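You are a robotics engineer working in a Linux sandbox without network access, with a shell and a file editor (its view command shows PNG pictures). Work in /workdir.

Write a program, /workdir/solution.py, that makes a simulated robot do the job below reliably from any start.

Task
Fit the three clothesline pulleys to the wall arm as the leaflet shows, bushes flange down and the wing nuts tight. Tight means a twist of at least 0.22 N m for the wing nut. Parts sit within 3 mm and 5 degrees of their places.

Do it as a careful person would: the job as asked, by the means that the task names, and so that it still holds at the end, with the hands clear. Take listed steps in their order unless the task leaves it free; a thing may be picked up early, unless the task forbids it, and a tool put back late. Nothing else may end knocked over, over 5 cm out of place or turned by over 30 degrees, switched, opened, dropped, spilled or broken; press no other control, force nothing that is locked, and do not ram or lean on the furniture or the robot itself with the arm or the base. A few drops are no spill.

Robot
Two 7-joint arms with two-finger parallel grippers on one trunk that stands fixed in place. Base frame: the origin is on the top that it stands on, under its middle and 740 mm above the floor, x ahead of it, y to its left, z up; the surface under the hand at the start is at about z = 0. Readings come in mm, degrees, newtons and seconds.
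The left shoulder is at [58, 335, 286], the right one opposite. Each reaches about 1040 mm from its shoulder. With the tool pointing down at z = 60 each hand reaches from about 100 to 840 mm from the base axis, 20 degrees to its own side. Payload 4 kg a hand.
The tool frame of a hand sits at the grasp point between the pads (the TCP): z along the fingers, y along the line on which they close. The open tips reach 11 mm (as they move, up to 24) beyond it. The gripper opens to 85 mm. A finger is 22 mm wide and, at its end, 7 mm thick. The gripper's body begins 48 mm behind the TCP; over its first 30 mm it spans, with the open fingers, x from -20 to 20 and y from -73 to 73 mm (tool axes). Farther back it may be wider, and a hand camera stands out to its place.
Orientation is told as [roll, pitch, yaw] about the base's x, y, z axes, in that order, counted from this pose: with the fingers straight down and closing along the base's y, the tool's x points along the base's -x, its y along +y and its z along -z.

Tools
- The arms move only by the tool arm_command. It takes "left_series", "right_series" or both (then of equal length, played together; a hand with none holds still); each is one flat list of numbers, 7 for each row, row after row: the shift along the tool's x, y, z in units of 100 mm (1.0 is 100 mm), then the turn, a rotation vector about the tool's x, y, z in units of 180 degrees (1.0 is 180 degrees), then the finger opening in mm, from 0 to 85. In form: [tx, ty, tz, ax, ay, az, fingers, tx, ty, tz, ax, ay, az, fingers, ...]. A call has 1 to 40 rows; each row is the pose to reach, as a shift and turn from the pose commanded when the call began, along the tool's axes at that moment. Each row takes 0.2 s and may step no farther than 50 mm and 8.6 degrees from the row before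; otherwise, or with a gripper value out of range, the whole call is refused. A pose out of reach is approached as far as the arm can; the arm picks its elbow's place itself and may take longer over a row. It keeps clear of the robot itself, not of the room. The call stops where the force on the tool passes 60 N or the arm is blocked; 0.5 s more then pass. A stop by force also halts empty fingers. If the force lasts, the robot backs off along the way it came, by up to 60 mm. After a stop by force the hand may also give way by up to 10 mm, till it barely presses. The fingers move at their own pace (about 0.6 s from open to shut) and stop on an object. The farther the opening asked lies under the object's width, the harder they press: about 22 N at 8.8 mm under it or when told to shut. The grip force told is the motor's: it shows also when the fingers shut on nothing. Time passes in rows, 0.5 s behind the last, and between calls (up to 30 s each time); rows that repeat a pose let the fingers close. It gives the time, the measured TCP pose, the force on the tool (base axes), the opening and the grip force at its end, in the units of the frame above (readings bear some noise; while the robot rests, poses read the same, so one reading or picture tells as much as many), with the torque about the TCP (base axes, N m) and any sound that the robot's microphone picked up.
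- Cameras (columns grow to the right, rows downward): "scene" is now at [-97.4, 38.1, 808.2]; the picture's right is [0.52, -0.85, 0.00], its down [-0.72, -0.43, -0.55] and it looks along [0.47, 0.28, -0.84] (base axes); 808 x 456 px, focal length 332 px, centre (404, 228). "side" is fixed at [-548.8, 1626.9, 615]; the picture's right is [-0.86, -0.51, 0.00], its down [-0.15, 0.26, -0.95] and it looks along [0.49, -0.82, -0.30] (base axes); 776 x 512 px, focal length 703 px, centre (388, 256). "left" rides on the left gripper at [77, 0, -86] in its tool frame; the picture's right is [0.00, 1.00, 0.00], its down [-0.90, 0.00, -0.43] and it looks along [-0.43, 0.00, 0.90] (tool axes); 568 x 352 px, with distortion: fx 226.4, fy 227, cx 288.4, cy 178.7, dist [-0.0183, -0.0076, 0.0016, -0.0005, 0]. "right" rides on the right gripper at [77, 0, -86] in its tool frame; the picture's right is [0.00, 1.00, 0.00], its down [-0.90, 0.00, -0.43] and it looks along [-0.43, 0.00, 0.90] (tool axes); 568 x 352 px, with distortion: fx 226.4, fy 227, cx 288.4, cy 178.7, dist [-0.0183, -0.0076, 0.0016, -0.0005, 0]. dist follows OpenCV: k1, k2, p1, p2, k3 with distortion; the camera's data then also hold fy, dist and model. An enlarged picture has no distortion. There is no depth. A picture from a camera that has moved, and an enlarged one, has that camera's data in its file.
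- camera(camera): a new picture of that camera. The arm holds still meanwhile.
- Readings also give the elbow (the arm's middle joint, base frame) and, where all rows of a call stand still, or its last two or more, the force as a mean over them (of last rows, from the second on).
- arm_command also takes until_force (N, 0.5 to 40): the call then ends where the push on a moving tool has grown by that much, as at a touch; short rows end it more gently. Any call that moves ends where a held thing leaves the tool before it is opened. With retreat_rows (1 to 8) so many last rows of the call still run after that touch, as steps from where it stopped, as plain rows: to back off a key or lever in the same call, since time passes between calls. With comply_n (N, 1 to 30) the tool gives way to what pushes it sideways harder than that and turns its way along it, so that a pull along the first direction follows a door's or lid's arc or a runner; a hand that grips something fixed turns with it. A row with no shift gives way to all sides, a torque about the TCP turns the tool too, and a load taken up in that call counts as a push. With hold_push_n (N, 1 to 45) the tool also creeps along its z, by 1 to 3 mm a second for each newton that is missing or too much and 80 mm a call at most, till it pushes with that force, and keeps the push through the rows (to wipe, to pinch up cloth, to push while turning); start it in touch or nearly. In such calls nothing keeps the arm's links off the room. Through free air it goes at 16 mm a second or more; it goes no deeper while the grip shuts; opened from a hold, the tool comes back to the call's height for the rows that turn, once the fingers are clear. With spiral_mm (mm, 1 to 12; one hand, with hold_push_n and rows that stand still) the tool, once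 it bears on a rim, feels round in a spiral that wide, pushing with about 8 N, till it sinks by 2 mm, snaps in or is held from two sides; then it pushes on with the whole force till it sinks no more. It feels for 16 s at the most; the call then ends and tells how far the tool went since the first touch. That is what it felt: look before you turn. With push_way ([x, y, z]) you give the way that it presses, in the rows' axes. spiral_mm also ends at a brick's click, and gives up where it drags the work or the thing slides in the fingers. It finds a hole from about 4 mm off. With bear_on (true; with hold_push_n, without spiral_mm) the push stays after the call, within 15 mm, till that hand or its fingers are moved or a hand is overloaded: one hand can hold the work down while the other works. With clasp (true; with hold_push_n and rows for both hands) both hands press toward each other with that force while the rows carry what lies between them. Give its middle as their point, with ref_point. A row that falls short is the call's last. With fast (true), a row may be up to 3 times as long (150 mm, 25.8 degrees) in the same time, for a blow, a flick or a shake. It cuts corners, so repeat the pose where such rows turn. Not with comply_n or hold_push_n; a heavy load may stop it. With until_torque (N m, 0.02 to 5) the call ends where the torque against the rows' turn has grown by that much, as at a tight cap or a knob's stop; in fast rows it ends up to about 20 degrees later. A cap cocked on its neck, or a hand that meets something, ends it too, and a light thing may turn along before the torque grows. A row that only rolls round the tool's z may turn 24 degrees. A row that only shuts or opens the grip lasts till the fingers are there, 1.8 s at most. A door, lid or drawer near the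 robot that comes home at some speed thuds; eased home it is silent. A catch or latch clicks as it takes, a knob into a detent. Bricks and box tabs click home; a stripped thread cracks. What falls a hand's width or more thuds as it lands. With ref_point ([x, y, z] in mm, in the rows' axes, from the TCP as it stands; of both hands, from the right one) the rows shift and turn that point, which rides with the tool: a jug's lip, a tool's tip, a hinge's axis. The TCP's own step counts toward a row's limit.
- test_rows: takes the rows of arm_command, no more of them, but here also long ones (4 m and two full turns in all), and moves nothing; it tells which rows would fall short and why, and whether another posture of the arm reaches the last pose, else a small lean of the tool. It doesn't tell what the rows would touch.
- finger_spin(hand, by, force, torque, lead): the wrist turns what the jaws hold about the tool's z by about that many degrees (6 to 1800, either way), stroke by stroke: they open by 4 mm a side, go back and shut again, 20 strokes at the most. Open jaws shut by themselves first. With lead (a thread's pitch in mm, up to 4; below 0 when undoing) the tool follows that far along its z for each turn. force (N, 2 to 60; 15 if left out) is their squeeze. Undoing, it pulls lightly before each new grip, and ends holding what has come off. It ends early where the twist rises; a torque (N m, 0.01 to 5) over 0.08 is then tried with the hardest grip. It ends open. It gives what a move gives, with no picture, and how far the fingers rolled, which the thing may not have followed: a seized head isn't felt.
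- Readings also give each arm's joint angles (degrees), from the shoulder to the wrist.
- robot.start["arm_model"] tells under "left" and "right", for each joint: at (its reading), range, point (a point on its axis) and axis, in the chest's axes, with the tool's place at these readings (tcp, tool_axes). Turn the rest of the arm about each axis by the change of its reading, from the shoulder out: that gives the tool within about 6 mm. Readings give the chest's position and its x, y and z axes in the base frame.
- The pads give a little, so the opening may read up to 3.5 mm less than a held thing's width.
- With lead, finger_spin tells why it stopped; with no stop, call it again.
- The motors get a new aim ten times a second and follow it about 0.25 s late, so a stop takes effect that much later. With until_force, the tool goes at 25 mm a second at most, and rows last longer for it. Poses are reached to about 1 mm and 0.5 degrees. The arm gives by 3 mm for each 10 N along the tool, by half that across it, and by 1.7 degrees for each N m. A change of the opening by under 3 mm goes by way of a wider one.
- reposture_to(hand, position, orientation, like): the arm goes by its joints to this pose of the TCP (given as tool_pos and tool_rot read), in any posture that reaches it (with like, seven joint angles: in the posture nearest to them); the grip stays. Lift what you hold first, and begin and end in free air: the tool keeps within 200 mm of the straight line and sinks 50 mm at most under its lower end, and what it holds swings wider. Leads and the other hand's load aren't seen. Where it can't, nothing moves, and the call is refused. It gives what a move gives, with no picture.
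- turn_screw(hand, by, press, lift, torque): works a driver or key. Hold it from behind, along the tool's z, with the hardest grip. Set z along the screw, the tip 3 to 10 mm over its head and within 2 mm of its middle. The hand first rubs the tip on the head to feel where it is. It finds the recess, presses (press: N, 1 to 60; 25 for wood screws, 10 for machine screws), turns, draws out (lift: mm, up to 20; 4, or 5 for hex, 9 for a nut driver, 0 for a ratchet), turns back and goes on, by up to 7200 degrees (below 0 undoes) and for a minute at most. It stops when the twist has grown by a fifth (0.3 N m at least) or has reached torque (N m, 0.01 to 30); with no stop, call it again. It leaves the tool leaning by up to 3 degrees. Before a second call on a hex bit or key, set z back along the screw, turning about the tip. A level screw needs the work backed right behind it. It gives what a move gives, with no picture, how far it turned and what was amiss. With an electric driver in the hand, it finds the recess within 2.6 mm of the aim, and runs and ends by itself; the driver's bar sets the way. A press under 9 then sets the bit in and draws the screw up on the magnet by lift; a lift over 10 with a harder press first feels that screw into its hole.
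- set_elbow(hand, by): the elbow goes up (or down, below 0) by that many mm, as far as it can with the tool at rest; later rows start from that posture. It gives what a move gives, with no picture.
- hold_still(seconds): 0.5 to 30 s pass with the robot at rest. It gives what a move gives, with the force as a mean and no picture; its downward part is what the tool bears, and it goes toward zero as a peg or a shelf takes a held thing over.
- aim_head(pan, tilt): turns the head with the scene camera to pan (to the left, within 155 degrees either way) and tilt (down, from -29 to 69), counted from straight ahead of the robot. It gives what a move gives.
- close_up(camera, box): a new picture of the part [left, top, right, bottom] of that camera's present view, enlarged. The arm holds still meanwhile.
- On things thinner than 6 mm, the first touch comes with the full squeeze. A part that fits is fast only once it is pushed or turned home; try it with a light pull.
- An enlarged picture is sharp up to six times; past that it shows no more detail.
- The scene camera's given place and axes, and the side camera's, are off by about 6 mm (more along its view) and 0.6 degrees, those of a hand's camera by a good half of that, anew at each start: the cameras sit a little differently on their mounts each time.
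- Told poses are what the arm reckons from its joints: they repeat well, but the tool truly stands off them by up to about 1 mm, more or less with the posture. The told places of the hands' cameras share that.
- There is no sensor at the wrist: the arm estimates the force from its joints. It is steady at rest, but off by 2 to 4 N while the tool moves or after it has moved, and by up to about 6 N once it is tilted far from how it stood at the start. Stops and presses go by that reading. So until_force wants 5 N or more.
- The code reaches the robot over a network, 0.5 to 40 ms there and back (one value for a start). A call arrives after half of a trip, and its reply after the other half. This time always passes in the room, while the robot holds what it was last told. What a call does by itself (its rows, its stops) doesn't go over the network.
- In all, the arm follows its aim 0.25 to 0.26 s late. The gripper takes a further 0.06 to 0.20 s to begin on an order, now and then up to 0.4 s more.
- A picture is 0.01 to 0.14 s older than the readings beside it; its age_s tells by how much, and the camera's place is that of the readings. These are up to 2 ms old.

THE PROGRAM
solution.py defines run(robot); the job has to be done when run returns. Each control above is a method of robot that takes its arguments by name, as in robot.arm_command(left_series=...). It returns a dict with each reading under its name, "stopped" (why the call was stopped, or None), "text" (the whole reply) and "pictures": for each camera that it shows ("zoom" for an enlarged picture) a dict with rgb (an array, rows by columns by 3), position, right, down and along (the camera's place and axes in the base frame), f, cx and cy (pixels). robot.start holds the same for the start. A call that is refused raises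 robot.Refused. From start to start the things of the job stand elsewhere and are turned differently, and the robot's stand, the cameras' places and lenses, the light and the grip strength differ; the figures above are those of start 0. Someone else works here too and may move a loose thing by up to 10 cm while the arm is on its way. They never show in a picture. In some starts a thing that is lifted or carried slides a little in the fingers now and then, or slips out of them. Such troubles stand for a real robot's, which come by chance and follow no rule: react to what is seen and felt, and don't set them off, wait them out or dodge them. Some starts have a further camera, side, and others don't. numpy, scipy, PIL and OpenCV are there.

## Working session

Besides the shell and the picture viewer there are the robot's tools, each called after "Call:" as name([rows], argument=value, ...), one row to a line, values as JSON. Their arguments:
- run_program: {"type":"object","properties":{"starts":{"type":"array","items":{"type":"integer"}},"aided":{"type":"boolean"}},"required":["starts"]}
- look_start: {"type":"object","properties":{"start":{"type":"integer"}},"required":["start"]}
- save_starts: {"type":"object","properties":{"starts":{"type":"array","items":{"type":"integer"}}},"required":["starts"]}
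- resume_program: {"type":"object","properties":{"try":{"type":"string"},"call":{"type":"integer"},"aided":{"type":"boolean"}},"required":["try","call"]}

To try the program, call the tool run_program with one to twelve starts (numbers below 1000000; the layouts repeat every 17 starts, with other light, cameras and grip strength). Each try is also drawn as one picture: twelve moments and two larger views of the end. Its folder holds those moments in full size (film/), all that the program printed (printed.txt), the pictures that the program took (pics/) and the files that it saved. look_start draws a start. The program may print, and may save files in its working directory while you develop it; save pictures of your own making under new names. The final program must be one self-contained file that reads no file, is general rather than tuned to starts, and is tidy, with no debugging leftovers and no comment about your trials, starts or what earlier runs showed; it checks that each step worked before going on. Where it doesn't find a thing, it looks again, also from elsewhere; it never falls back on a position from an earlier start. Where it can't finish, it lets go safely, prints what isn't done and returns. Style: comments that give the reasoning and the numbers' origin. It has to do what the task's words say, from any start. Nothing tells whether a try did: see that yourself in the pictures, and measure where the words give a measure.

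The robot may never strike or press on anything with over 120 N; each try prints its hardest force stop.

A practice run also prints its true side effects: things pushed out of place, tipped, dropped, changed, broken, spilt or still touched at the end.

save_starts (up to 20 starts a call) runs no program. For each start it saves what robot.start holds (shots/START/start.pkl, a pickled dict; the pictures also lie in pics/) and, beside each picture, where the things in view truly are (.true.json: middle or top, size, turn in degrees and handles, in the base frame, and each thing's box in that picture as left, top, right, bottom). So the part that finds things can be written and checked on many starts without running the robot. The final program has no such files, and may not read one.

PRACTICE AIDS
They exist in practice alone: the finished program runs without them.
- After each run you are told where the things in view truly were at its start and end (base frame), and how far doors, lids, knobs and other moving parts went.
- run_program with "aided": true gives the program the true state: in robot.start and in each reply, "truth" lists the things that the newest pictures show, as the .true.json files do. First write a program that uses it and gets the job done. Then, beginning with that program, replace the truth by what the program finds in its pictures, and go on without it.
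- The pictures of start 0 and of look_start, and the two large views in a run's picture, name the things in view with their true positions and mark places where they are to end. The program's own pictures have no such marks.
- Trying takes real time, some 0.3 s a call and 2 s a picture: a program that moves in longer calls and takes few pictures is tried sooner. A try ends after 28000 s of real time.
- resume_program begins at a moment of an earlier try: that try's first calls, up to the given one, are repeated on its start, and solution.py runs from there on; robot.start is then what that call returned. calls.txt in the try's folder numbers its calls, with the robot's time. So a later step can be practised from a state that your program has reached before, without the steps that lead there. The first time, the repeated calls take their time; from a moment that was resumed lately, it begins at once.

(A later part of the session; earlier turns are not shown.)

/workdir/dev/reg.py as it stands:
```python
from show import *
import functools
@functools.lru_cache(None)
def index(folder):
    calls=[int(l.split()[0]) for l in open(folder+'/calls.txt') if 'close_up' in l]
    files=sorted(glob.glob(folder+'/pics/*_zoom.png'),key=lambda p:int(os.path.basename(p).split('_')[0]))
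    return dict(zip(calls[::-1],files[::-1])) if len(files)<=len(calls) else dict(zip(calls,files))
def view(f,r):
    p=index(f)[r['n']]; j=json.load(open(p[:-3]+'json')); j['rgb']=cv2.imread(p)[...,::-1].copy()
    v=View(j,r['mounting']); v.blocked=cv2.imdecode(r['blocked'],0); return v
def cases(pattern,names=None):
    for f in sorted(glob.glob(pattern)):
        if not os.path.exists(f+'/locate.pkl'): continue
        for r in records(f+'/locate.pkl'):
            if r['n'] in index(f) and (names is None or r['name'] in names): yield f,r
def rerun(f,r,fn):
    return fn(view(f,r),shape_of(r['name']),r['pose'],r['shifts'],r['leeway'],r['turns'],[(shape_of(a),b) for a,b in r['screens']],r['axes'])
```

```bash
cd /workdir && cat src/90_job.py
```

```text
# ---------------------------------------------------------------------------
# The job.
# ---------------------------------------------------------------------------

# The hand leans only where it could not reach otherwise, or to stand up a part that has tumbled.
LEANS = (0, -5, 5, -10, 10, -17, 17, -25, 25, -33, 33, -40)
STUD_LEAN, MOST_LEAN = 26, 63
RELAY_COST = 30.0   # seconds for putting a part down and taking it anew
SET_BACK = 45.0     # so far back, a held part does not hide the stud from the hand's camera
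MOST_SLIDE = 42.0   # the wall arm has to end within 50 mm of where it stood
HUB_WIDTH = 18.0
PASS_WINGS = 56.0   # the opening at which the fingers go round the 41 mm wings
STROKE = 210.0      # a half turn, and the play of the wings between the pads
TIGHT = 0.4         # N m: the 0.22 that is asked for, and three times the measurement's noise

# A way of holding a part and, if it is to be put down, the axes that it is to have then.
Way = namedtuple("Way", "arm load cost rest", defaults=[None])


def tool_poses(place, load, most_lean=MOST_LEAN):
    """The tool's poses with its load at the place, for each turn that leaves the part the same."""
    poses = [place @ upright(0, 0, 0, yaw) @ inverse(load.pose) for yaw in load.kind.yaws()]
    return [pose for pose in poses if angle_between(pose[:3, 2], -Z) < most_lean]


def cost_table(stances, ways, goals):
    return np.array([[cheapest(stances(way.arm, way.load, goal)) for way in ways] for goal in goals])


class Planner:
    """Works out where and how the hands can work. It moves nothing."""

    def __init__(self, world, mover):
        self.world, self.mover = world, mover

    def pick_stances(self, arm, load, part):
        routes = [descent(pose, hand_balls(load.opening())) for pose in tool_poses(part.pose, load)]
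        clutter = self.world.clutter_solids(but_part=part, but_stud=self.world.stud_through(part))
        return self.mover.stances(arm, routes, load.opening(), clutter)

    def stud_stances(self, arm, load, index):
        kind, stud = load.kind, self.world.stud(index, load.kind.seat_z)
        carried, routes = carried_balls(load.opening(), load), []
        for yaw in range(0, 180, 15) if kind is NUTS else [0]:
            for pose in tool_poses(stud @ upright(0, 0, 0, yaw), load, STUD_LEAN):
                routes.append(descent(pose, carried, SET_BACK))
                if kind is NUTS:  # it gets a quarter turn before it is let go
                    routes[-1] += [turned_about(pose, stud[:3, 3], angle * Z) for angle in (-45, -90)]
        return self.mover.stances(arm, routes, load.opening(), self.world.clutter_solids(but_stud=index), load)

    def table_stances(self, arm, load, rest, near, suits):
        """Stances for putting the load down in the open, with the axes of the rest, as suits(part) wants."""
        world, kind = self.world, load.kind
        spots = apply(world.table, grid(50, (TABLE_HALF[0] - 100) * X, (TABLE_HALF[1] - 100) * Y))
        balls = np.c_[spots + 15 * Z, np.full(len(spots), kind.radius())]
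        free = np.minimum(gaps(balls, world.clutter_solids() + world.room_solids()) - 40,
                          ball_gaps(balls, TRUNK_BALLS) - 80)
        spots = sorted(spots[free > 0], key=lambda spot: length(spot - (near + world.wall_arm[:3, 3]) / 2))
        bearings = range(0, 360 if rest[2, 2] < 0.99 else kind.period or 1, 45)
        carried = carried_balls(load.opening(), load)
        for spot, bearing in itertools.product(spots[:60], bearings):
            place = kind.lying(turn(bearing * Z) @ rest, spot)
            routes = [descent(pose, carried) for pose in tool_poses(place, load, MOST_LEAN + 10)]
            found = self.mover.stances(arm, routes, load.opening(), world.clutter_solids(), load)
            if cheapest(found) < 5 and suits(Part(kind, place)):
                return found
        return []

    def turning_stances(self, arms, index, shift=0 * X):
        """Stances whose pose is the end of a stroke, and whose hover is above its beginning."""
        world = replace(self.world, wall_arm=shifted(self.world.wall_arm, shift))
        routes = []
        for yaw in range(0, 360, 15):
            # The tips stay clear of the guard, and well below the hub's top at 11 mm.
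            end = world.stud(index, NUT_TIGHT_Z + 3.5 + tip_reach(HUB_WIDTH)) @ frame(axes=turn(yaw * Z) @ FINGERS_DOWN)
            stroke = [end @ upright(0, 0, 0, -angle) for angle in np.linspace(0, STROKE, 9)]
            routes.append([hover_over(stroke[-1], hand_balls(PASS_WINGS)), *stroke])
        return [stance._replace(cost=2 * stance.cost) for arm in arms
                for stance in self.mover.stances(arm, routes, PASS_WINGS, world.clutter_solids(but_stud=index))]

    def best_shift(self):
        """The shift of the wall arm that best lets the hands turn the nuts that are left."""
        def worst_cost(shift):
            return max(cheapest(self.turning_stances(self.mover.arms, index, shift))
                       for index in set(range(3)) - self.world.tight)

        def drawback(shift):
            # It should still do if the wall arm is then seen to be 5 mm short of there.
            return length(shift) / 5 + worst_cost(shift) * 2 / 3 + worst_cost(shift - 5 * unit(shift)) / 3

        def is_free(shift):
            rim = apply(self.world.wall_arm, [*(grid(15, 165 * X, 30 * Y) - 20 * X), *(grid(15, 45 * Y) - 180 * X)])
            balls = np.c_[rim + shift + 10 * Z, np.full(len(rim), 10)]
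            others = self.world.room_solids() + [part.solid() for part in self.world.loose]
            return min(gaps(balls, others).min(), ball_gaps(balls, TRUNK_BALLS).min()) > 0

        if worst_cost(0 * X) < 15:
            return 0 * X
        shifts = [shift for shift in grid(10, 40 * X, 40 * Y)
                  if length(shift) > 15 and length(self.world.slid + shift) < MOST_SLIDE and is_free(shift)]
        return min([0 * X, *shifts], key=drawback)

    def deck_stances(self, shift):
        """Stances for sliding the wall arm. The fingers take the deck halfway between two studs."""
        routes = []
        for x, yaw in itertools.product((-52, 52), (0, 180)):
            pose = self.world.wall_arm @ upright(x, 0, 3 + tip_reach(54), yaw) @ frame(axes=FINGERS_DOWN)
            routes.append(descent(pose, hand_balls(76.0)) + descent(shifted(pose, shift), hand_balls(76.0)))
        return [stance for arm in self.mover.arms
                for stance in self.mover.stances(arm, routes, 76.0, [part.solid() for part in self.world.loose])]

    def pairing(self, kind):
        """Pairs the standing parts with the studs. Returns the easiest pair as (part, stud, way to
        take it, way to fit it), or None. If the two ways differ, the part is put down between."""
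        parts, studs = [part for part in self.world.of_kind(kind) if part.stands()], self.world.lacking(kind)
        if not parts:
            return None
        for leans in (LEANS[:1], LEANS):
            loads = {lean: kind.grip(kind.holds[0], lean) for lean in leans}
            ways = [Way(arm, load, 0.04 * lean ** 2 + self.mover.switch_cost(arm))
                    for arm in self.mover.arms for lean, load in loads.items() if load]
            extra = np.array([way.cost for way in ways])
            taking, fitting = cost_table(self.pick_stances, ways, parts), cost_table(self.stud_stances, ways, studs)
            relaying = (1 - np.eye(len(ways))) * (RELAY_COST + extra)
            # For each part, stud, way to take and way to fit.
            costs = (taking + extra)[:, None, :, None] + fitting[:, None] + relaying
            best = costs.min((2, 3))
            pairs = list(zip(*linear_sum_assignment(best)))
            if max(best[pair] for pair in pairs) < 10:
                break
        k, m = min(pairs, key=lambda pair: best[pair])
        take, fit = np.unravel_index(costs[k, m].argmin(), costs.shape[2:])
        return (parts[k], studs[m], ways[take], ways[fit]) if best[k, m] < IMPOSSIBLE else None

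    def ways(self, part, load, cost, rest):
        ways = [Way(arm, load, cost + cheapest(self.pick_stances(arm, load, part)) + self.mover.switch_cost(arm), rest)
                for arm in self.mover.arms]
        return [way for way in ways if way.cost < IMPOSSIBLE]

    def regrips(self, part, rest):
        """The ways to take the part, as it lies, so that it can be left to lie with the axes of the rest."""
        kind, ways = part.kind, []
        for hold, lean in itertools.product(kind.holds, range(-180, 180, 6)):
            wrist = turn(hold.yaw * Z) @ turn(lean * Y) @ Z  # the way to it, in the part's frame
            axes = rest
            if rest is kind.rests[0]:  # where the hand would lean by over 25 degrees, the part's slack helps
                slack = np.clip(lean - np.clip(lean, -25, 25), -kind.slack, kind.slack)
                axes = tipped(-slack, -hold.yaw)
            ups = [max((lie[2] @ turn(yaw * Z) for yaw in kind.yaws()), key=wrist.dot)
                   for lie in (part.pose[:3, :3], axes)]
            leans = np.array([angle_between(up, wrist) for up in ups])
            load = leans.max() < MOST_LEAN and kind.grip(hold, lean, ups)
            if load:
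                ways += self.ways(part, load, leans @ leans / 200 + 10 * (hold is not kind.holds[0]), axes)
        return ways

    def pinches(self, part):
        """The ways to take the part from straight above, wherever the pads would face each other on it."""
        points, ways = apply(part.pose, part.kind.shape.filling()), []
        for yaw, aside, share in itertools.product(range(0, 180, 15), (0, -7, 7), (0, 0.5)):
            axes = turn(yaw * Z)
            local = (points - points.mean(0) * (1, 1, 0)) @ axes
            tips_z = local[:, 2].min() + TIP_GAP + share * np.ptp(local[:, 2])
            between = local[(np.abs(local[:, 0] - aside) < PAD_HALF_WIDTH) & (local[:, 2] > tips_z)]
            if len(between) < 50:
                continue
            first, last = (between[side * between[:, 1] > (side * between[:, 1]).max() - 2].mean(0) for side in (-1, 1))
            width, skew = np.ptp(between[:, 1]) + 1, angle_between(last - first, Y)
            if skew < 25 and width + FINGER_SPARE < 85:  # 25 degrees lie well within the pads' friction
                middle = points.mean(0) * (1, 1, 0) + axes @ (aside, (first + last)[1] / 2, tips_z + tip_reach(width))
                for way_round in (0, 180):
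                    tool = frame(middle, turn((yaw + way_round) * Z) @ FINGERS_DOWN)
                    load = Load(part.kind, inverse(tool) @ part.pose, width)
                    ways += self.ways(part, load, skew / 3 + abs(aside) / 2 + 8 * share, part.pose[:3, :3])
        return ways


class Job:
    def __init__(self, robot):
        link = Link(robot)
        self.world = World()
        self.arms = [Arm(link, "left"), Arm(link, "right")]
        self.mover = Mover(self.world, self.arms)
        self.survey = Survey(link, self.world, self.mover)
        self.planner = Planner(self.world, self.mover)

    # --- Handling parts ---

    def pick(self, way, part):
        arm, load, name = way.arm, way.load, part.kind.name
        if not arm.camera.calibrated:
            self.survey.calibrate(arm)

        def look(arm):
            self.survey.refit_loose(arm, part)
            self.survey.scan(arm)

        arm.set_fingers(load.opening())
        stance = self.mover.approach(lambda: self.planner.pick_stances(arm, load, part), look)
        if arm.feel(stance.hover, stance.pose) and arm.pose()[2, 3] > stance.pose[2, 3] + 3:
            self.world.wall_arm_sure = False
            self.survey.lose(part)
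            raise Trouble(f"the fingers met something above the {name}")
        # A part that has tumbled may well turn in the closing fingers.
        if not arm.close_on(load.width) and (part.stands() or arm.opening() < 3):
            self.survey.lose(part)
            raise Trouble(f"the fingers did not close on the {name}")
        self.world.loose.remove(part)
        arm.load = replace(load)
        self.mover.rise(arm)

    def let_go(self, arm):
        arm.release()
        self.mover.rise(arm)

    def put_down(self, arm, rest=None, suits=bool):
        """Puts the held part on a free spot: with the axes of the rest, or else as it hangs."""
        kind, near = arm.load.kind, arm.aim[:3, 3]
        if rest is None:
            rest = kind.rests[0] if tilt(arm.held().pose) < 25 else arm.held().pose[:3, :3]

        def look(arm):
            self.survey.scan(arm)
            with suppress(Trouble):  # however it sits, the table is found by touch
                self.survey.refit_load(arm)

        stance = self.mover.approach(lambda: self.planner.table_stances(arm, arm.load, rest, near, suits), look)
        if not arm.feel(stance.hover, shifted(stance.pose, 6 * Z)):
            arm.feel(shifted(stance.pose, -1.5 * Z), stride=2.5)
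        if arm.pose()[2, 3] > stance.pose[2, 3] + 20:
            raise Trouble(f"the {kind.name} met something above the table")
        pose = stance.pose @ arm.load.pose
        if tilt(pose) < kind.slack + 5:
            pose = kind.lying(levelled(pose)[:3, :3], apply(pose, kind.shape.middle))
        self.world.loose.append(Part(kind, pose))
        self.let_go(arm)

    def rescue(self, part):
        """Brings a part that lies awkwardly a step nearer to standing in the open; tells whether it can.

        The part is stood up if one grip will do for that. Else it is laid on its side where the next
        grip will, or just taken out into the open.
        """
        planner, (standing, on_side) = self.planner, part.kind.rests[:2]
        plans = ((partial(planner.regrips, part, standing), bool),
                 (partial(planner.regrips, part, on_side), lambda placed: planner.regrips(placed, standing)),
                 (partial(planner.pinches, part), bool))
        for ways, suits in plans:
            for way in sorted(ways(), key=lambda way: way.cost)[:3]:
                if planner.table_stances(way.arm, way.load, way.rest, part.middle(), suits):
                    self.pick(way, part)
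                    self.put_down(way.arm, way.rest, suits)
                    return True
        return False

    def mount(self, arm, index):
        """Puts the held part on the stud."""
        kind, world = arm.load.kind, self.world

        def look(arm):
            self.survey.refit_wall_arm(arm, index)
            self.survey.refit_load(arm)

        for _ in range(3):
            stance = self.mover.approach(lambda: self.planner.stud_stances(arm, arm.load, index), look)
            entry = shifted(stance.pose, Z * (STUD_TOP_Z + 4 - kind.seat_z))
            world.unchecked.add(index)
            arm.move(hover_over(stance.pose, arm.carried_balls()), entry, stride=10.0)
            arm.settle()
            arm.feel(entry, shifted(stance.pose, -1.5 * Z), stride=2.5)
            if arm.held().pose[2, 3] < kind.seat_z + 1.8:
                break
            self.mover.rise(arm)
        else:
            raise Trouble(f"the {kind.name} does not go onto the stud")
        arm.load = None  # it is the stud's now, whatever happens next
        if kind is NUTS:
            arm.swing(world.stud(index)[:3, 3], -90)
        self.let_go(arm)
        if not self.survey.inspect_stud(arm, index):
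            self.survey.lose(Part(kind, world.stud(index)))
            raise Trouble(f"the {kind.name} is not seen on its stud")

    def check_stud(self, index):
        """Takes a look at a stud on which a part may have come to sit."""
        kind = self.world.next_kind(index)
        loads = filter(None, (kind.grip(kind.holds[0], lean) for lean in (0, -20, 20)))
        stances = [stance for load, arm in itertools.product(loads, self.arms) if arm.camera.calibrated
                   for stance in self.planner.stud_stances(arm, load, index)]
        self.world.unchecked.discard(index)
        arm = self.mover.travel(stances).arm
        arm.set_fingers(85)
        self.survey.inspect_stud(arm, index)

    def fit_one(self, kind):
        world = self.world
        self.survey.search(kind)
        if world.unchecked or any(self.rescue(part) for part in world.of_kind(kind) if not part.stands()):
            return
        if kind is NUTS and self.shift_wall_arm():
            return
        pair = self.planner.pairing(kind)
        if pair is None:
            if not any(self.rescue(part) for part in world.of_kind(kind) if part.stands()):
                # The record may be wrong about what is in the way.
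                world.loose, world.wall_arm_sure = [], False
                self.survey.lose(Part(kind, world.wall_arm))
                raise Trouble(f"no {kind.name} can be brought to a stud")
            return
        part, index, taker, fitter = pair
        self.pick(taker, part)
        if fitter is taker:
            self.mount(taker.arm, index)
        else:
            self.put_down(taker.arm, kind.rests[0],
                          lambda placed: cheapest(self.planner.pick_stances(fitter.arm, fitter.load, placed)) < 4)

    # --- Tightening ---

    def shift_wall_arm(self):
        """Slides the wall arm a little if a stud is too near the robot or the leaflet for turning
        a nut on it. Tells whether it did."""
        shift = self.planner.best_shift()
        if not shift.any():
            return False
        stance = self.mover.travel(self.planner.deck_stances(shift))
        arm, self.world.wall_arm_sure = stance.arm, False
        arm.set_fingers(76.0)
        if arm.feel(stance.hover, stance.pose) or not arm.close_on(54):
            raise Trouble("the fingers did not close on the wall arm")
        self.world.slid = self.world.slid + shift
        arm.move(shifted(arm.aim, shift), stride=3.0)
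        self.let_go(arm)
        return True

    def twist(self, arm, stroke, idle):
        """Turns the gripped nut by the stroke at the most and lets go; returns the angle and the last twist.

        The torque reading is off by up to 0.5 N m and wanders as the arm moves; idle is about what
        it reads with no load. The true twist is what it drops by as the fingers open.
        """
        start = heading(arm.aim[:3, 0])

        def turned():
            return wrapped(start - heading(arm.aim[:3, 0]) - 90) + 90

        # Pressed down with about 10 N, the light wall arm holds on to the table rather than turn along.
        arm.move(shifted(arm.aim, -4.5 * Z))
        if arm.roll(stroke, until_torque=0.25):
            arm.move(shifted(arm.aim, -4.5 * Z))  # the stop has ended the push
            # The hub may slip for 25 degrees before the pads meet the wings.
            torques = [idle]
            while len(torques) <= 12 and turned() < stroke and np.mean(torques[-2:]) < idle + TIGHT + 0.15:
                arm.roll(3)
                torques.append(arm.torque())
        loaded = arm.torque()
        arm.release()
        return turned(), loaded - arm.torque()

    def tighten(self, index):
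        """Runs the nut down by half turns. It is held by its hub with the wings across the
        pads, whose edges then drive the wings; held by its tips it would slip at 0.2 N m."""
        world, nut = self.world, self.world.fitted[index][-1]
        if self.shift_wall_arm():
            return
        best = min(self.planner.turning_stances(self.arms, index), key=self.mover.effort, default=None)
        if best is None:
            raise Trouble("no hand can turn the wing nut")
        arm = best.arm
        if not arm.camera.calibrated:
            self.survey.calibrate(arm)
        arm.set_fingers(PASS_WINGS)
        end = self.mover.approach(lambda: self.planner.turning_stances([arm], index),
                                  lambda _: self.survey.follow_nut(arm, index, 90)).pose
        seat, idle = world.stud(index, NUT_TIGHT_Z), []

        def before_end(axis):
            return heading(axis) - heading(end[:3, 1])

        # The nut has about 13 half turns to go, and some strokes end early.
        for _ in range(30):
            pose = world.stud(index) @ nut.pose
            # Each stroke draws the light wall arm into line with the hand. If the hand followed
            # every picture, the camera's error of up to 2 mm would walk the wall arm away.
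            offset = (pose - seat)[:3, 3]
            offset[:2] -= unit(offset[:2]) * min(length(offset[:2]), 2.5)
            now = wrapped(before_end(arm.aim[:3, 1]) - 105) + 105
            if arm.feel(shifted(end, offset) @ upright(0, 0, 0, -now)):
                self.survey.doubt_nut(index, "the fingers met something beside the wing nut")
            # A stroke under 50 degrees could not tighten. The closing pads push the wings into line.
            stroke = min((before_end(pose[:3, 0]) - 50) % 180 + 50, STROKE)
            idle.append(arm.torque())
            arm.roll(now - stroke)
            if not arm.close_on(HUB_WIDTH):
                self.survey.doubt_nut(index, "the fingers did not close on the wing nut's hub")
            turned, twist = self.twist(arm, stroke, np.mean(idle))
            nut.pose = upright(0, 0, -PITCH * turned / 360, -turned) @ nut.pose
            self.survey.follow_nut(arm, index, 45)
            if twist > TIGHT:
                if nut.pose[2, 3] > NUT_TIGHT_Z + 3:
                    self.survey.doubt_nut(index, "the wing nut sticks above its seat")
                world.tight.add(index)
                world.wall_arm_sure = False  # the last twist may have turned it
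                return
        raise Trouble("the wing nut does not get tight")

    # --- The order of things ---

    def free_hand(self, arm):
        """Lets go of all but a carried part, and comes up."""
        if arm.has_lost_load():
            self.survey.lose(arm.held())
            arm.load = None
        if not arm.load and arm.fingers == 0:
            self.let_go(arm)
        self.mover.rise(arm)

    def next_step(self):
        """What is to be done next, or None if the job is done."""
        world = self.world
        if world.table is None:
            return self.survey.find_room
        if world.doubt > HAND_ERROR:
            return self.survey.measure_leaflet
        if len(world.tight) == 3:
            return None
        if not world.wall_arm_sure:
            return self.survey.measure_wall_arm
        steps = [partial(self.put_down, arm) for arm in self.arms if arm.load]
        steps += [partial(self.check_stud, index) for index in world.unchecked]
        steps += [partial(self.tighten, index) for index in set(range(3)) - set(world.lacking(NUTS)) - world.tight]
        steps += [partial(self.fit_one, kind) for kind in KINDS if world.lacking(kind)]
        return steps[0]

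    def work(self):
        """Takes one step after another: about 25 if nothing goes wrong."""
        troubles = 0
        for _ in range(90):
            try:
                for arm in self.arms:
                    self.free_hand(arm)
                step = self.next_step()
                if step is None or troubles > 25:
                    return
                step()
            except Trouble as trouble:
                print(f"Trying anew: {trouble}.")
                troubles += 1
                self.mover.shun_last()

    def withdraw(self, arm):
        """Puts down what the hand may still hold, and takes it well clear of the work."""
        for _ in range(3):
            with suppress(Trouble):
                self.free_hand(arm)
                if arm.load:
                    self.put_down(arm)
                break
            self.mover.shun_last()
        with suppress(Trouble):
            if arm.aim[2, 3] < 2 * HOVER_Z:
                self.mover.travel(self.mover.airy_stances(arm, (280, 400), [0]))

    def report(self):
        undone = [f"{kind.name} on stud {index + 1}" for kind in KINDS for index in self.world.lacking(kind)]
        undone += [f"tightening stud {index + 1}" for index in range(3) if index not in self.world.tight]
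        print("Not done: " + ", ".join(undone) + "." if undone else "All three pulleys are fitted and tight.")


def run(robot):
    job = Job(robot)
    job.work()
    for arm in job.arms:
        job.withdraw(arm)
    job.report()
```

```bash
cd /workdir && cat dev/mk.sh dev/harness.py dev/t41.py dev/t42.py dev/sub.py; ls runs | tail -15
```

```text
#!/bin/bash
cd /workdir; cat src/*.py dev/harness.py > solution.py; [ -n "$1" ] && echo "$1" >> solution.py; python3 -m py_compile solution.py && python3 -m pyflakes solution.py 2>/dev/null | head


# ======== development harness ========
import json, time, traceback, pickle, sys
np.set_printoptions(suppress=True, precision=2, linewidth=200)
_LOG = []
_T0 = time.time()
def six(T): return np.r_[T[:3,3],Rotation.from_matrix(T[:3,:3]).as_euler('xyz',degrees=True)].round(2)
def log(*a):
    with open('log.txt','a') as f: print(*a,file=f)
class Proxy:
    def __init__(s,robot): s._r=robot; s.start=robot.start; s.Refused=robot.Refused; s.n=0; s.truth=robot.start.get('truth'); s.time=0
    def __getattr__(s,name):
        def call(**k):
            t=time.time()
            try: r=getattr(s._r,name)(**k)
            except s.Refused as e:
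                log('   REFUSED',name,{a:b for a,b in k.items() if 'series' not in a},e); raise
            s.n+=1; s.time=r.get('time_s',s.time)
            h=k.get('hand') or ('left' if 'left_series' in k else 'right' if 'right_series' in k else None)
            if r.get('truth') is not None: s.truth=r['truth']
            rec={a:b for a,b in r.items() if a not in('pictures','text')}
            with open('calls.jsonl','a') as f: print(json.dumps(dict(n=s.n,name=name,args=k,r=rec),default=lambda o:np.asarray(o).tolist()),file=f)
            if h:
                extra={a:b for a,b in r.items() if a not in('text','truth','pictures','stopped','time_s') and not a.startswith(('left_','right_','chest','head'))}
                log('   %d t%.0f'%(s.n,s.time),name[:6],h[0],len(k.get(h+'_series',[]))//7,{a:b for a,b in k.items() if a.startswith(('until','hold','spiral'))} or '',r[h+'_tool_pos'],r[h+'_tool_rot'],'F',r[h+'_ft_force'],'T',r[h+'_torque'][2],'op',r[h+'_opening'],'q',np.round(r[h+'_joint angles']).astype(int),r['stopped'] or '',extra or '')
            elif name!='hold_still': log('   %d t%.0f'%(s.n,s.time),name,k)
            return r
        return call
NAMES={'bush':'flanged bush','sheave':'pulley sheave','guard':'line guard','wing nut':'wing nut'}
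SHAPE_NAME={id(BUSH):'flanged bush',id(SHEAVE):'pulley sheave',id(GUARD):'line guard',id(NUT):'wing nut',id(STUD):'stud',id(WALL_ARM):'wall arm'}
def true_near(name,p):
    c=[t for t in (PROXY.truth or []) if t['name']==name]
    if not c: return ''
    t=min(c,key=lambda t:length(np.array(t['centre'][:2])-p[:2])); return 'true %s z%s yaw %s tilt %s'%(t['centre'][:2],t['foot_top_z'][0],t['yaw'],t['tilt'])
_locate=locate
def locate(view,shape,pose,shifts,leeway,turns=(),screens=(),axes=np.eye(3)):
    t=time.process_time(); s,p=_locate(view,shape,pose,shifts,leeway,turns,screens,axes); name=SHAPE_NAME.get(id(shape),'wall arm')
    c=apply(p,[-22.5,0,0]) if name=='wall arm' else p[:3,3]
    if leeway is not LEANING: log('  locate',name,'%.2f'%s,np.r_[c,six(p)[3:]].round(1),'moved',(p-pose)[:3,3].round(1),true_near('wall arm' if name=='stud' else name,c),'%.1fs'%(time.process_time()-t))
    if leeway is LEANING: return s,p
    with open('locate.pkl','ab') as f:
        pickle.dump(dict(n=PROXY.n,name=name,pose=pose,shifts=shifts,leeway=leeway,turns=turns,axes=axes,result=(s,p),mounting=inverse(view.told)@view.pose,blocked=cv2.imencode('.png',view.blocked)[1],
            screens=[(SHAPE_NAME.get(id(a)) or 2*abs(a.solids[0].outline[:,0]).min()-.4,b) for a,b in screens]),f)
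    return s,p
def short(v):
    if isinstance(v,Arm): return v.hand
    if isinstance(v,Load): return 'load(w%d lean %.0f)'%(v.width,180-tilt(v.pose))
    if isinstance(v,Part): return '%s%s tilt %.0f'%(v.kind.name,six(v.pose)[[0,1,2,5]].round(),tilt(v.pose))
    if isinstance(v,Kind): return v.name
    if isinstance(v,Stance): return 'stance(%s %s q%s cost %.1f)'%(v.arm.hand,six(v.pose).round(),v.joints.round(),v.cost)
    if isinstance(v,np.ndarray): return str(six(v)) if v.shape==(4,4) else 'arr%s'%(v.shape,)
    if isinstance(v,list) and v and isinstance(v[0],Stance): return '%d stances'%len(v)
    if isinstance(v,(tuple,list)): return '('+', '.join(map(short,v[:5]))+')'
    if isinstance(v,float): return '%.2f'%v
    return '' if callable(v) or isinstance(v,Sight) else str(v)
def trace(owner,names):
    for name in names.split():
        f=getattr(owner,name) if owner else globals()[name]
        def g(*a,f=f,name=name,**k):
            if owner: log(name.upper(),*[short(v) for v in a[1:]])
            t=time.process_time(); r=f(*a,**k)
            if r is not None or not owner: log(' ',name,'->',short(r),'%.1fs'%(time.process_time()-t))
            return r
        if owner: setattr(owner,name,g)
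        else: globals()[name]=g
trace(Job,'pick put_down mount tighten rescue check_stud twist'); trace(Mover,'travel make_room'); trace(Planner,'pairing best_shift')
trace(Survey,'find_room measure_leaflet measure_wall_arm scan search calibrate refit_load inspect_stud lose')
trace(None,'find_table find_leaflet find_decks identify find_leaning')
_print=print
def print(*a,**k):
    if 'file' not in k: log('PRINT',*a); a=('[%d t%.0f]'%(PROXY.n,PROXY.time),)+tuple(str(v)[:200] for v in a)
    _print(*a,**k)
def state(job):
    w=job.world; pk=lambda p:p and (KINDS.index(p.kind),p.pose,getattr(p,'width',0))
    return dict(world={k:v for k,v in vars(w).items() if k not in('loose','fitted')},loose=[pk(p) for p in w.loose],fitted=[[pk(p) for p in f] for f in w.fitted],promise=job.survey.promise.copy(),astray=[KINDS.index(k) for k in job.survey.astray],
        arms=[(a.camera.mounting,a.camera.calibrated,a.fingers,pk(a.load),a.camera.on_hand,a.camera.first.f,a.camera.first.centre,a.camera.first.size) for a in job.arms])
_next=Job.next_step
def next_step(job):
    log('STEP at call',PROXY.n,'real %.0f cpu %.0f'%(time.time()-_T0,time.process_time()),[len(f) for f in job.world.fitted],[a.camera.mounting[:3,3].round(1) for a in job.arms],'loose',len(job.world.loose))
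    with open('states.pkl','ab') as f: pickle.dump((PROXY.n,state(job)),f)
    if STOP(job): return None
    return _next(job)
Job.next_step=next_step
STOP=lambda job:False
_run=run
def run(robot):
    global PROXY
    PROXY=Proxy(robot)
    try: _run(PROXY)
    except Exception: log(traceback.format_exc()); print(traceback.format_exc()[-600:][:200]); _print(traceback.format_exc()[-500:])
    print('end real %.0f cpu %.0f'%(time.time()-_T0,time.process_time()))
_contrasts=contrasts
def contrasts(view,table):
    if view.f<300:
        with open('scans.pkl','ab') as f: pickle.dump(dict(n=PROXY.n,mounting=inverse(view.told)@view.pose,blocked=cv2.imencode('.png',view.blocked)[1],table=table,truth=PROXY.truth),f)
    return _contrasts(view,table)
_likeliest=likeliest
def likeliest(view,contrast,kind,area,half):
    r=_likeliest(view,contrast,kind,area,half)
    if r[0]>.2: log('  clue',kind.name,'%.2f'%r[0],r[1][:2].round())
    return r
import sys
exec(open('/workdir/dev/t40.py').read())
job=world_of(6); w=job.world; w.loose=[]; print('table',six(w.table) if 'six' in globals() else w.table[:3,3])
what=sys.argv[1]; c={'ped':SHOULDERS['left'][:2],'mast':np.zeros(2)}[what]
for kind in KINDS:
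    for yaw in ((0,45,90) if kind.period else [0]):
        row=[]
        for b in ((-135,-90,-45,0,45,90,135) if what=='ped' else (-135,-90,-45,0,45,90,135)):
            last=None
            for r in range(130,40,-5):
                part=Part(kind,upright(*(c+r*(turn(b*Z)@X)[:2]),0,b+yaw)); w.loose=[part]; k=can(job,part)
                if k=='#': break
                last='%3d%s'%(r,k)
            row.append(last or '  --')
        print(what,kind.name.ljust(8),'%2d'%yaw,' '.join(row),flush=True)
from reg import *
def pic(f,n):
    p='runs/%s/pics/%03d_zoom.png'%(f,n); j=json.load(open(p[:-3]+'json')); j['rgb']=cv2.imread(p)[...,::-1].copy(); return View(j)
def ring(c,r,z): a=np.linspace(0,2*np.pi,60); return np.c_[c[0]+r*np.cos(a),c[1]+r*np.sin(a),z+0*a]
def crop(v,c,R,rings,tag):
    u=v.project(np.array(c,float)); h=int(R*v.pixels_per_mm(np.array(c,float))); S=420/(2*h)
    M=np.array([[S,0,210-S*u[0]],[0,S,210-S*u[1]]]); im=cv2.warpAffine(v.rgb[...,::-1].copy(),M,(420,420),flags=cv2.INTER_CUBIC); im=np.uint8(255*(im/255.)**.7)
    for P in rings:
        for q in v.project(P)*S+M[:,2]: cv2.circle(im,tuple(int(x) for x in q),1,(0,0,255),-1)
    cv2.putText(im,tag,(4,18),0,.6,(0,255,255),2); return im
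if sys.argv[0].endswith('t42.py'):
    f='021_start111'; ims=[]
    for n in (201,209,224,247): ims.append(crop(pic(f,n),(60,330,70),130,[ring((60,330),46,z) for z in (0,156)],str(n)))
    V=[]
    for p in glob.glob('runs/%s/pics/*_zoom.json'%f):
        j=json.load(open(p)); d=-np.array(j['position'])+(0,0,40); z=d@j['along']
        if z>0 and j['f']<300:
            u=np.array([d@j['right'],d@j['down']])/z*j['f']+(j['cx'],j['cy'])
            if 60<u[0]<500 and 40<u[1]<200: V.append((length(d),int(os.path.basename(p).split('_')[0]),j['position']))
    V.sort(); sel=[]
    for d,n,p in V:
        if all(length(np.subtract(p,q))>170 for _,q in sel): sel.append((n,p))
    for n,p in sel[:8]: ims.append(crop(pic(f,n),(0,0,40),130,[ring((0,0),56,z) for z in (0,40)],'%d %s'%(n,np.round(p).astype(int))))
    cv2.imwrite('tmp/show.png',np.vstack([np.hstack(ims[i:i+4]) for i in range(0,12,4)]))
def sub(path, *pairs):
    path='/workdir/src/'+path if '/' not in path else path
    s=open(path).read()
    for a,b in pairs:
        assert s.count(a)==1,(path,a,s.count(a))
        s=s.replace(a,b)
    open(path,'w').write(s)
def between(path,a,b,new):
    path='/workdir/src/'+path if '/' not in path else path
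    s=open(path).read(); assert s.count(a)==1,(a,s.count(a)); i=s.index(a); j=s.index(b,i) if b else len(s)
    open(path,'w').write(s[:i]+new+s[j:])
020_start48
020_start49
020_start50
021_start102
021_start103
021_start104
021_start105
021_start106
021_start107
021_start108
021_start109
021_start110
021_start111
021_start112
021_start113
```

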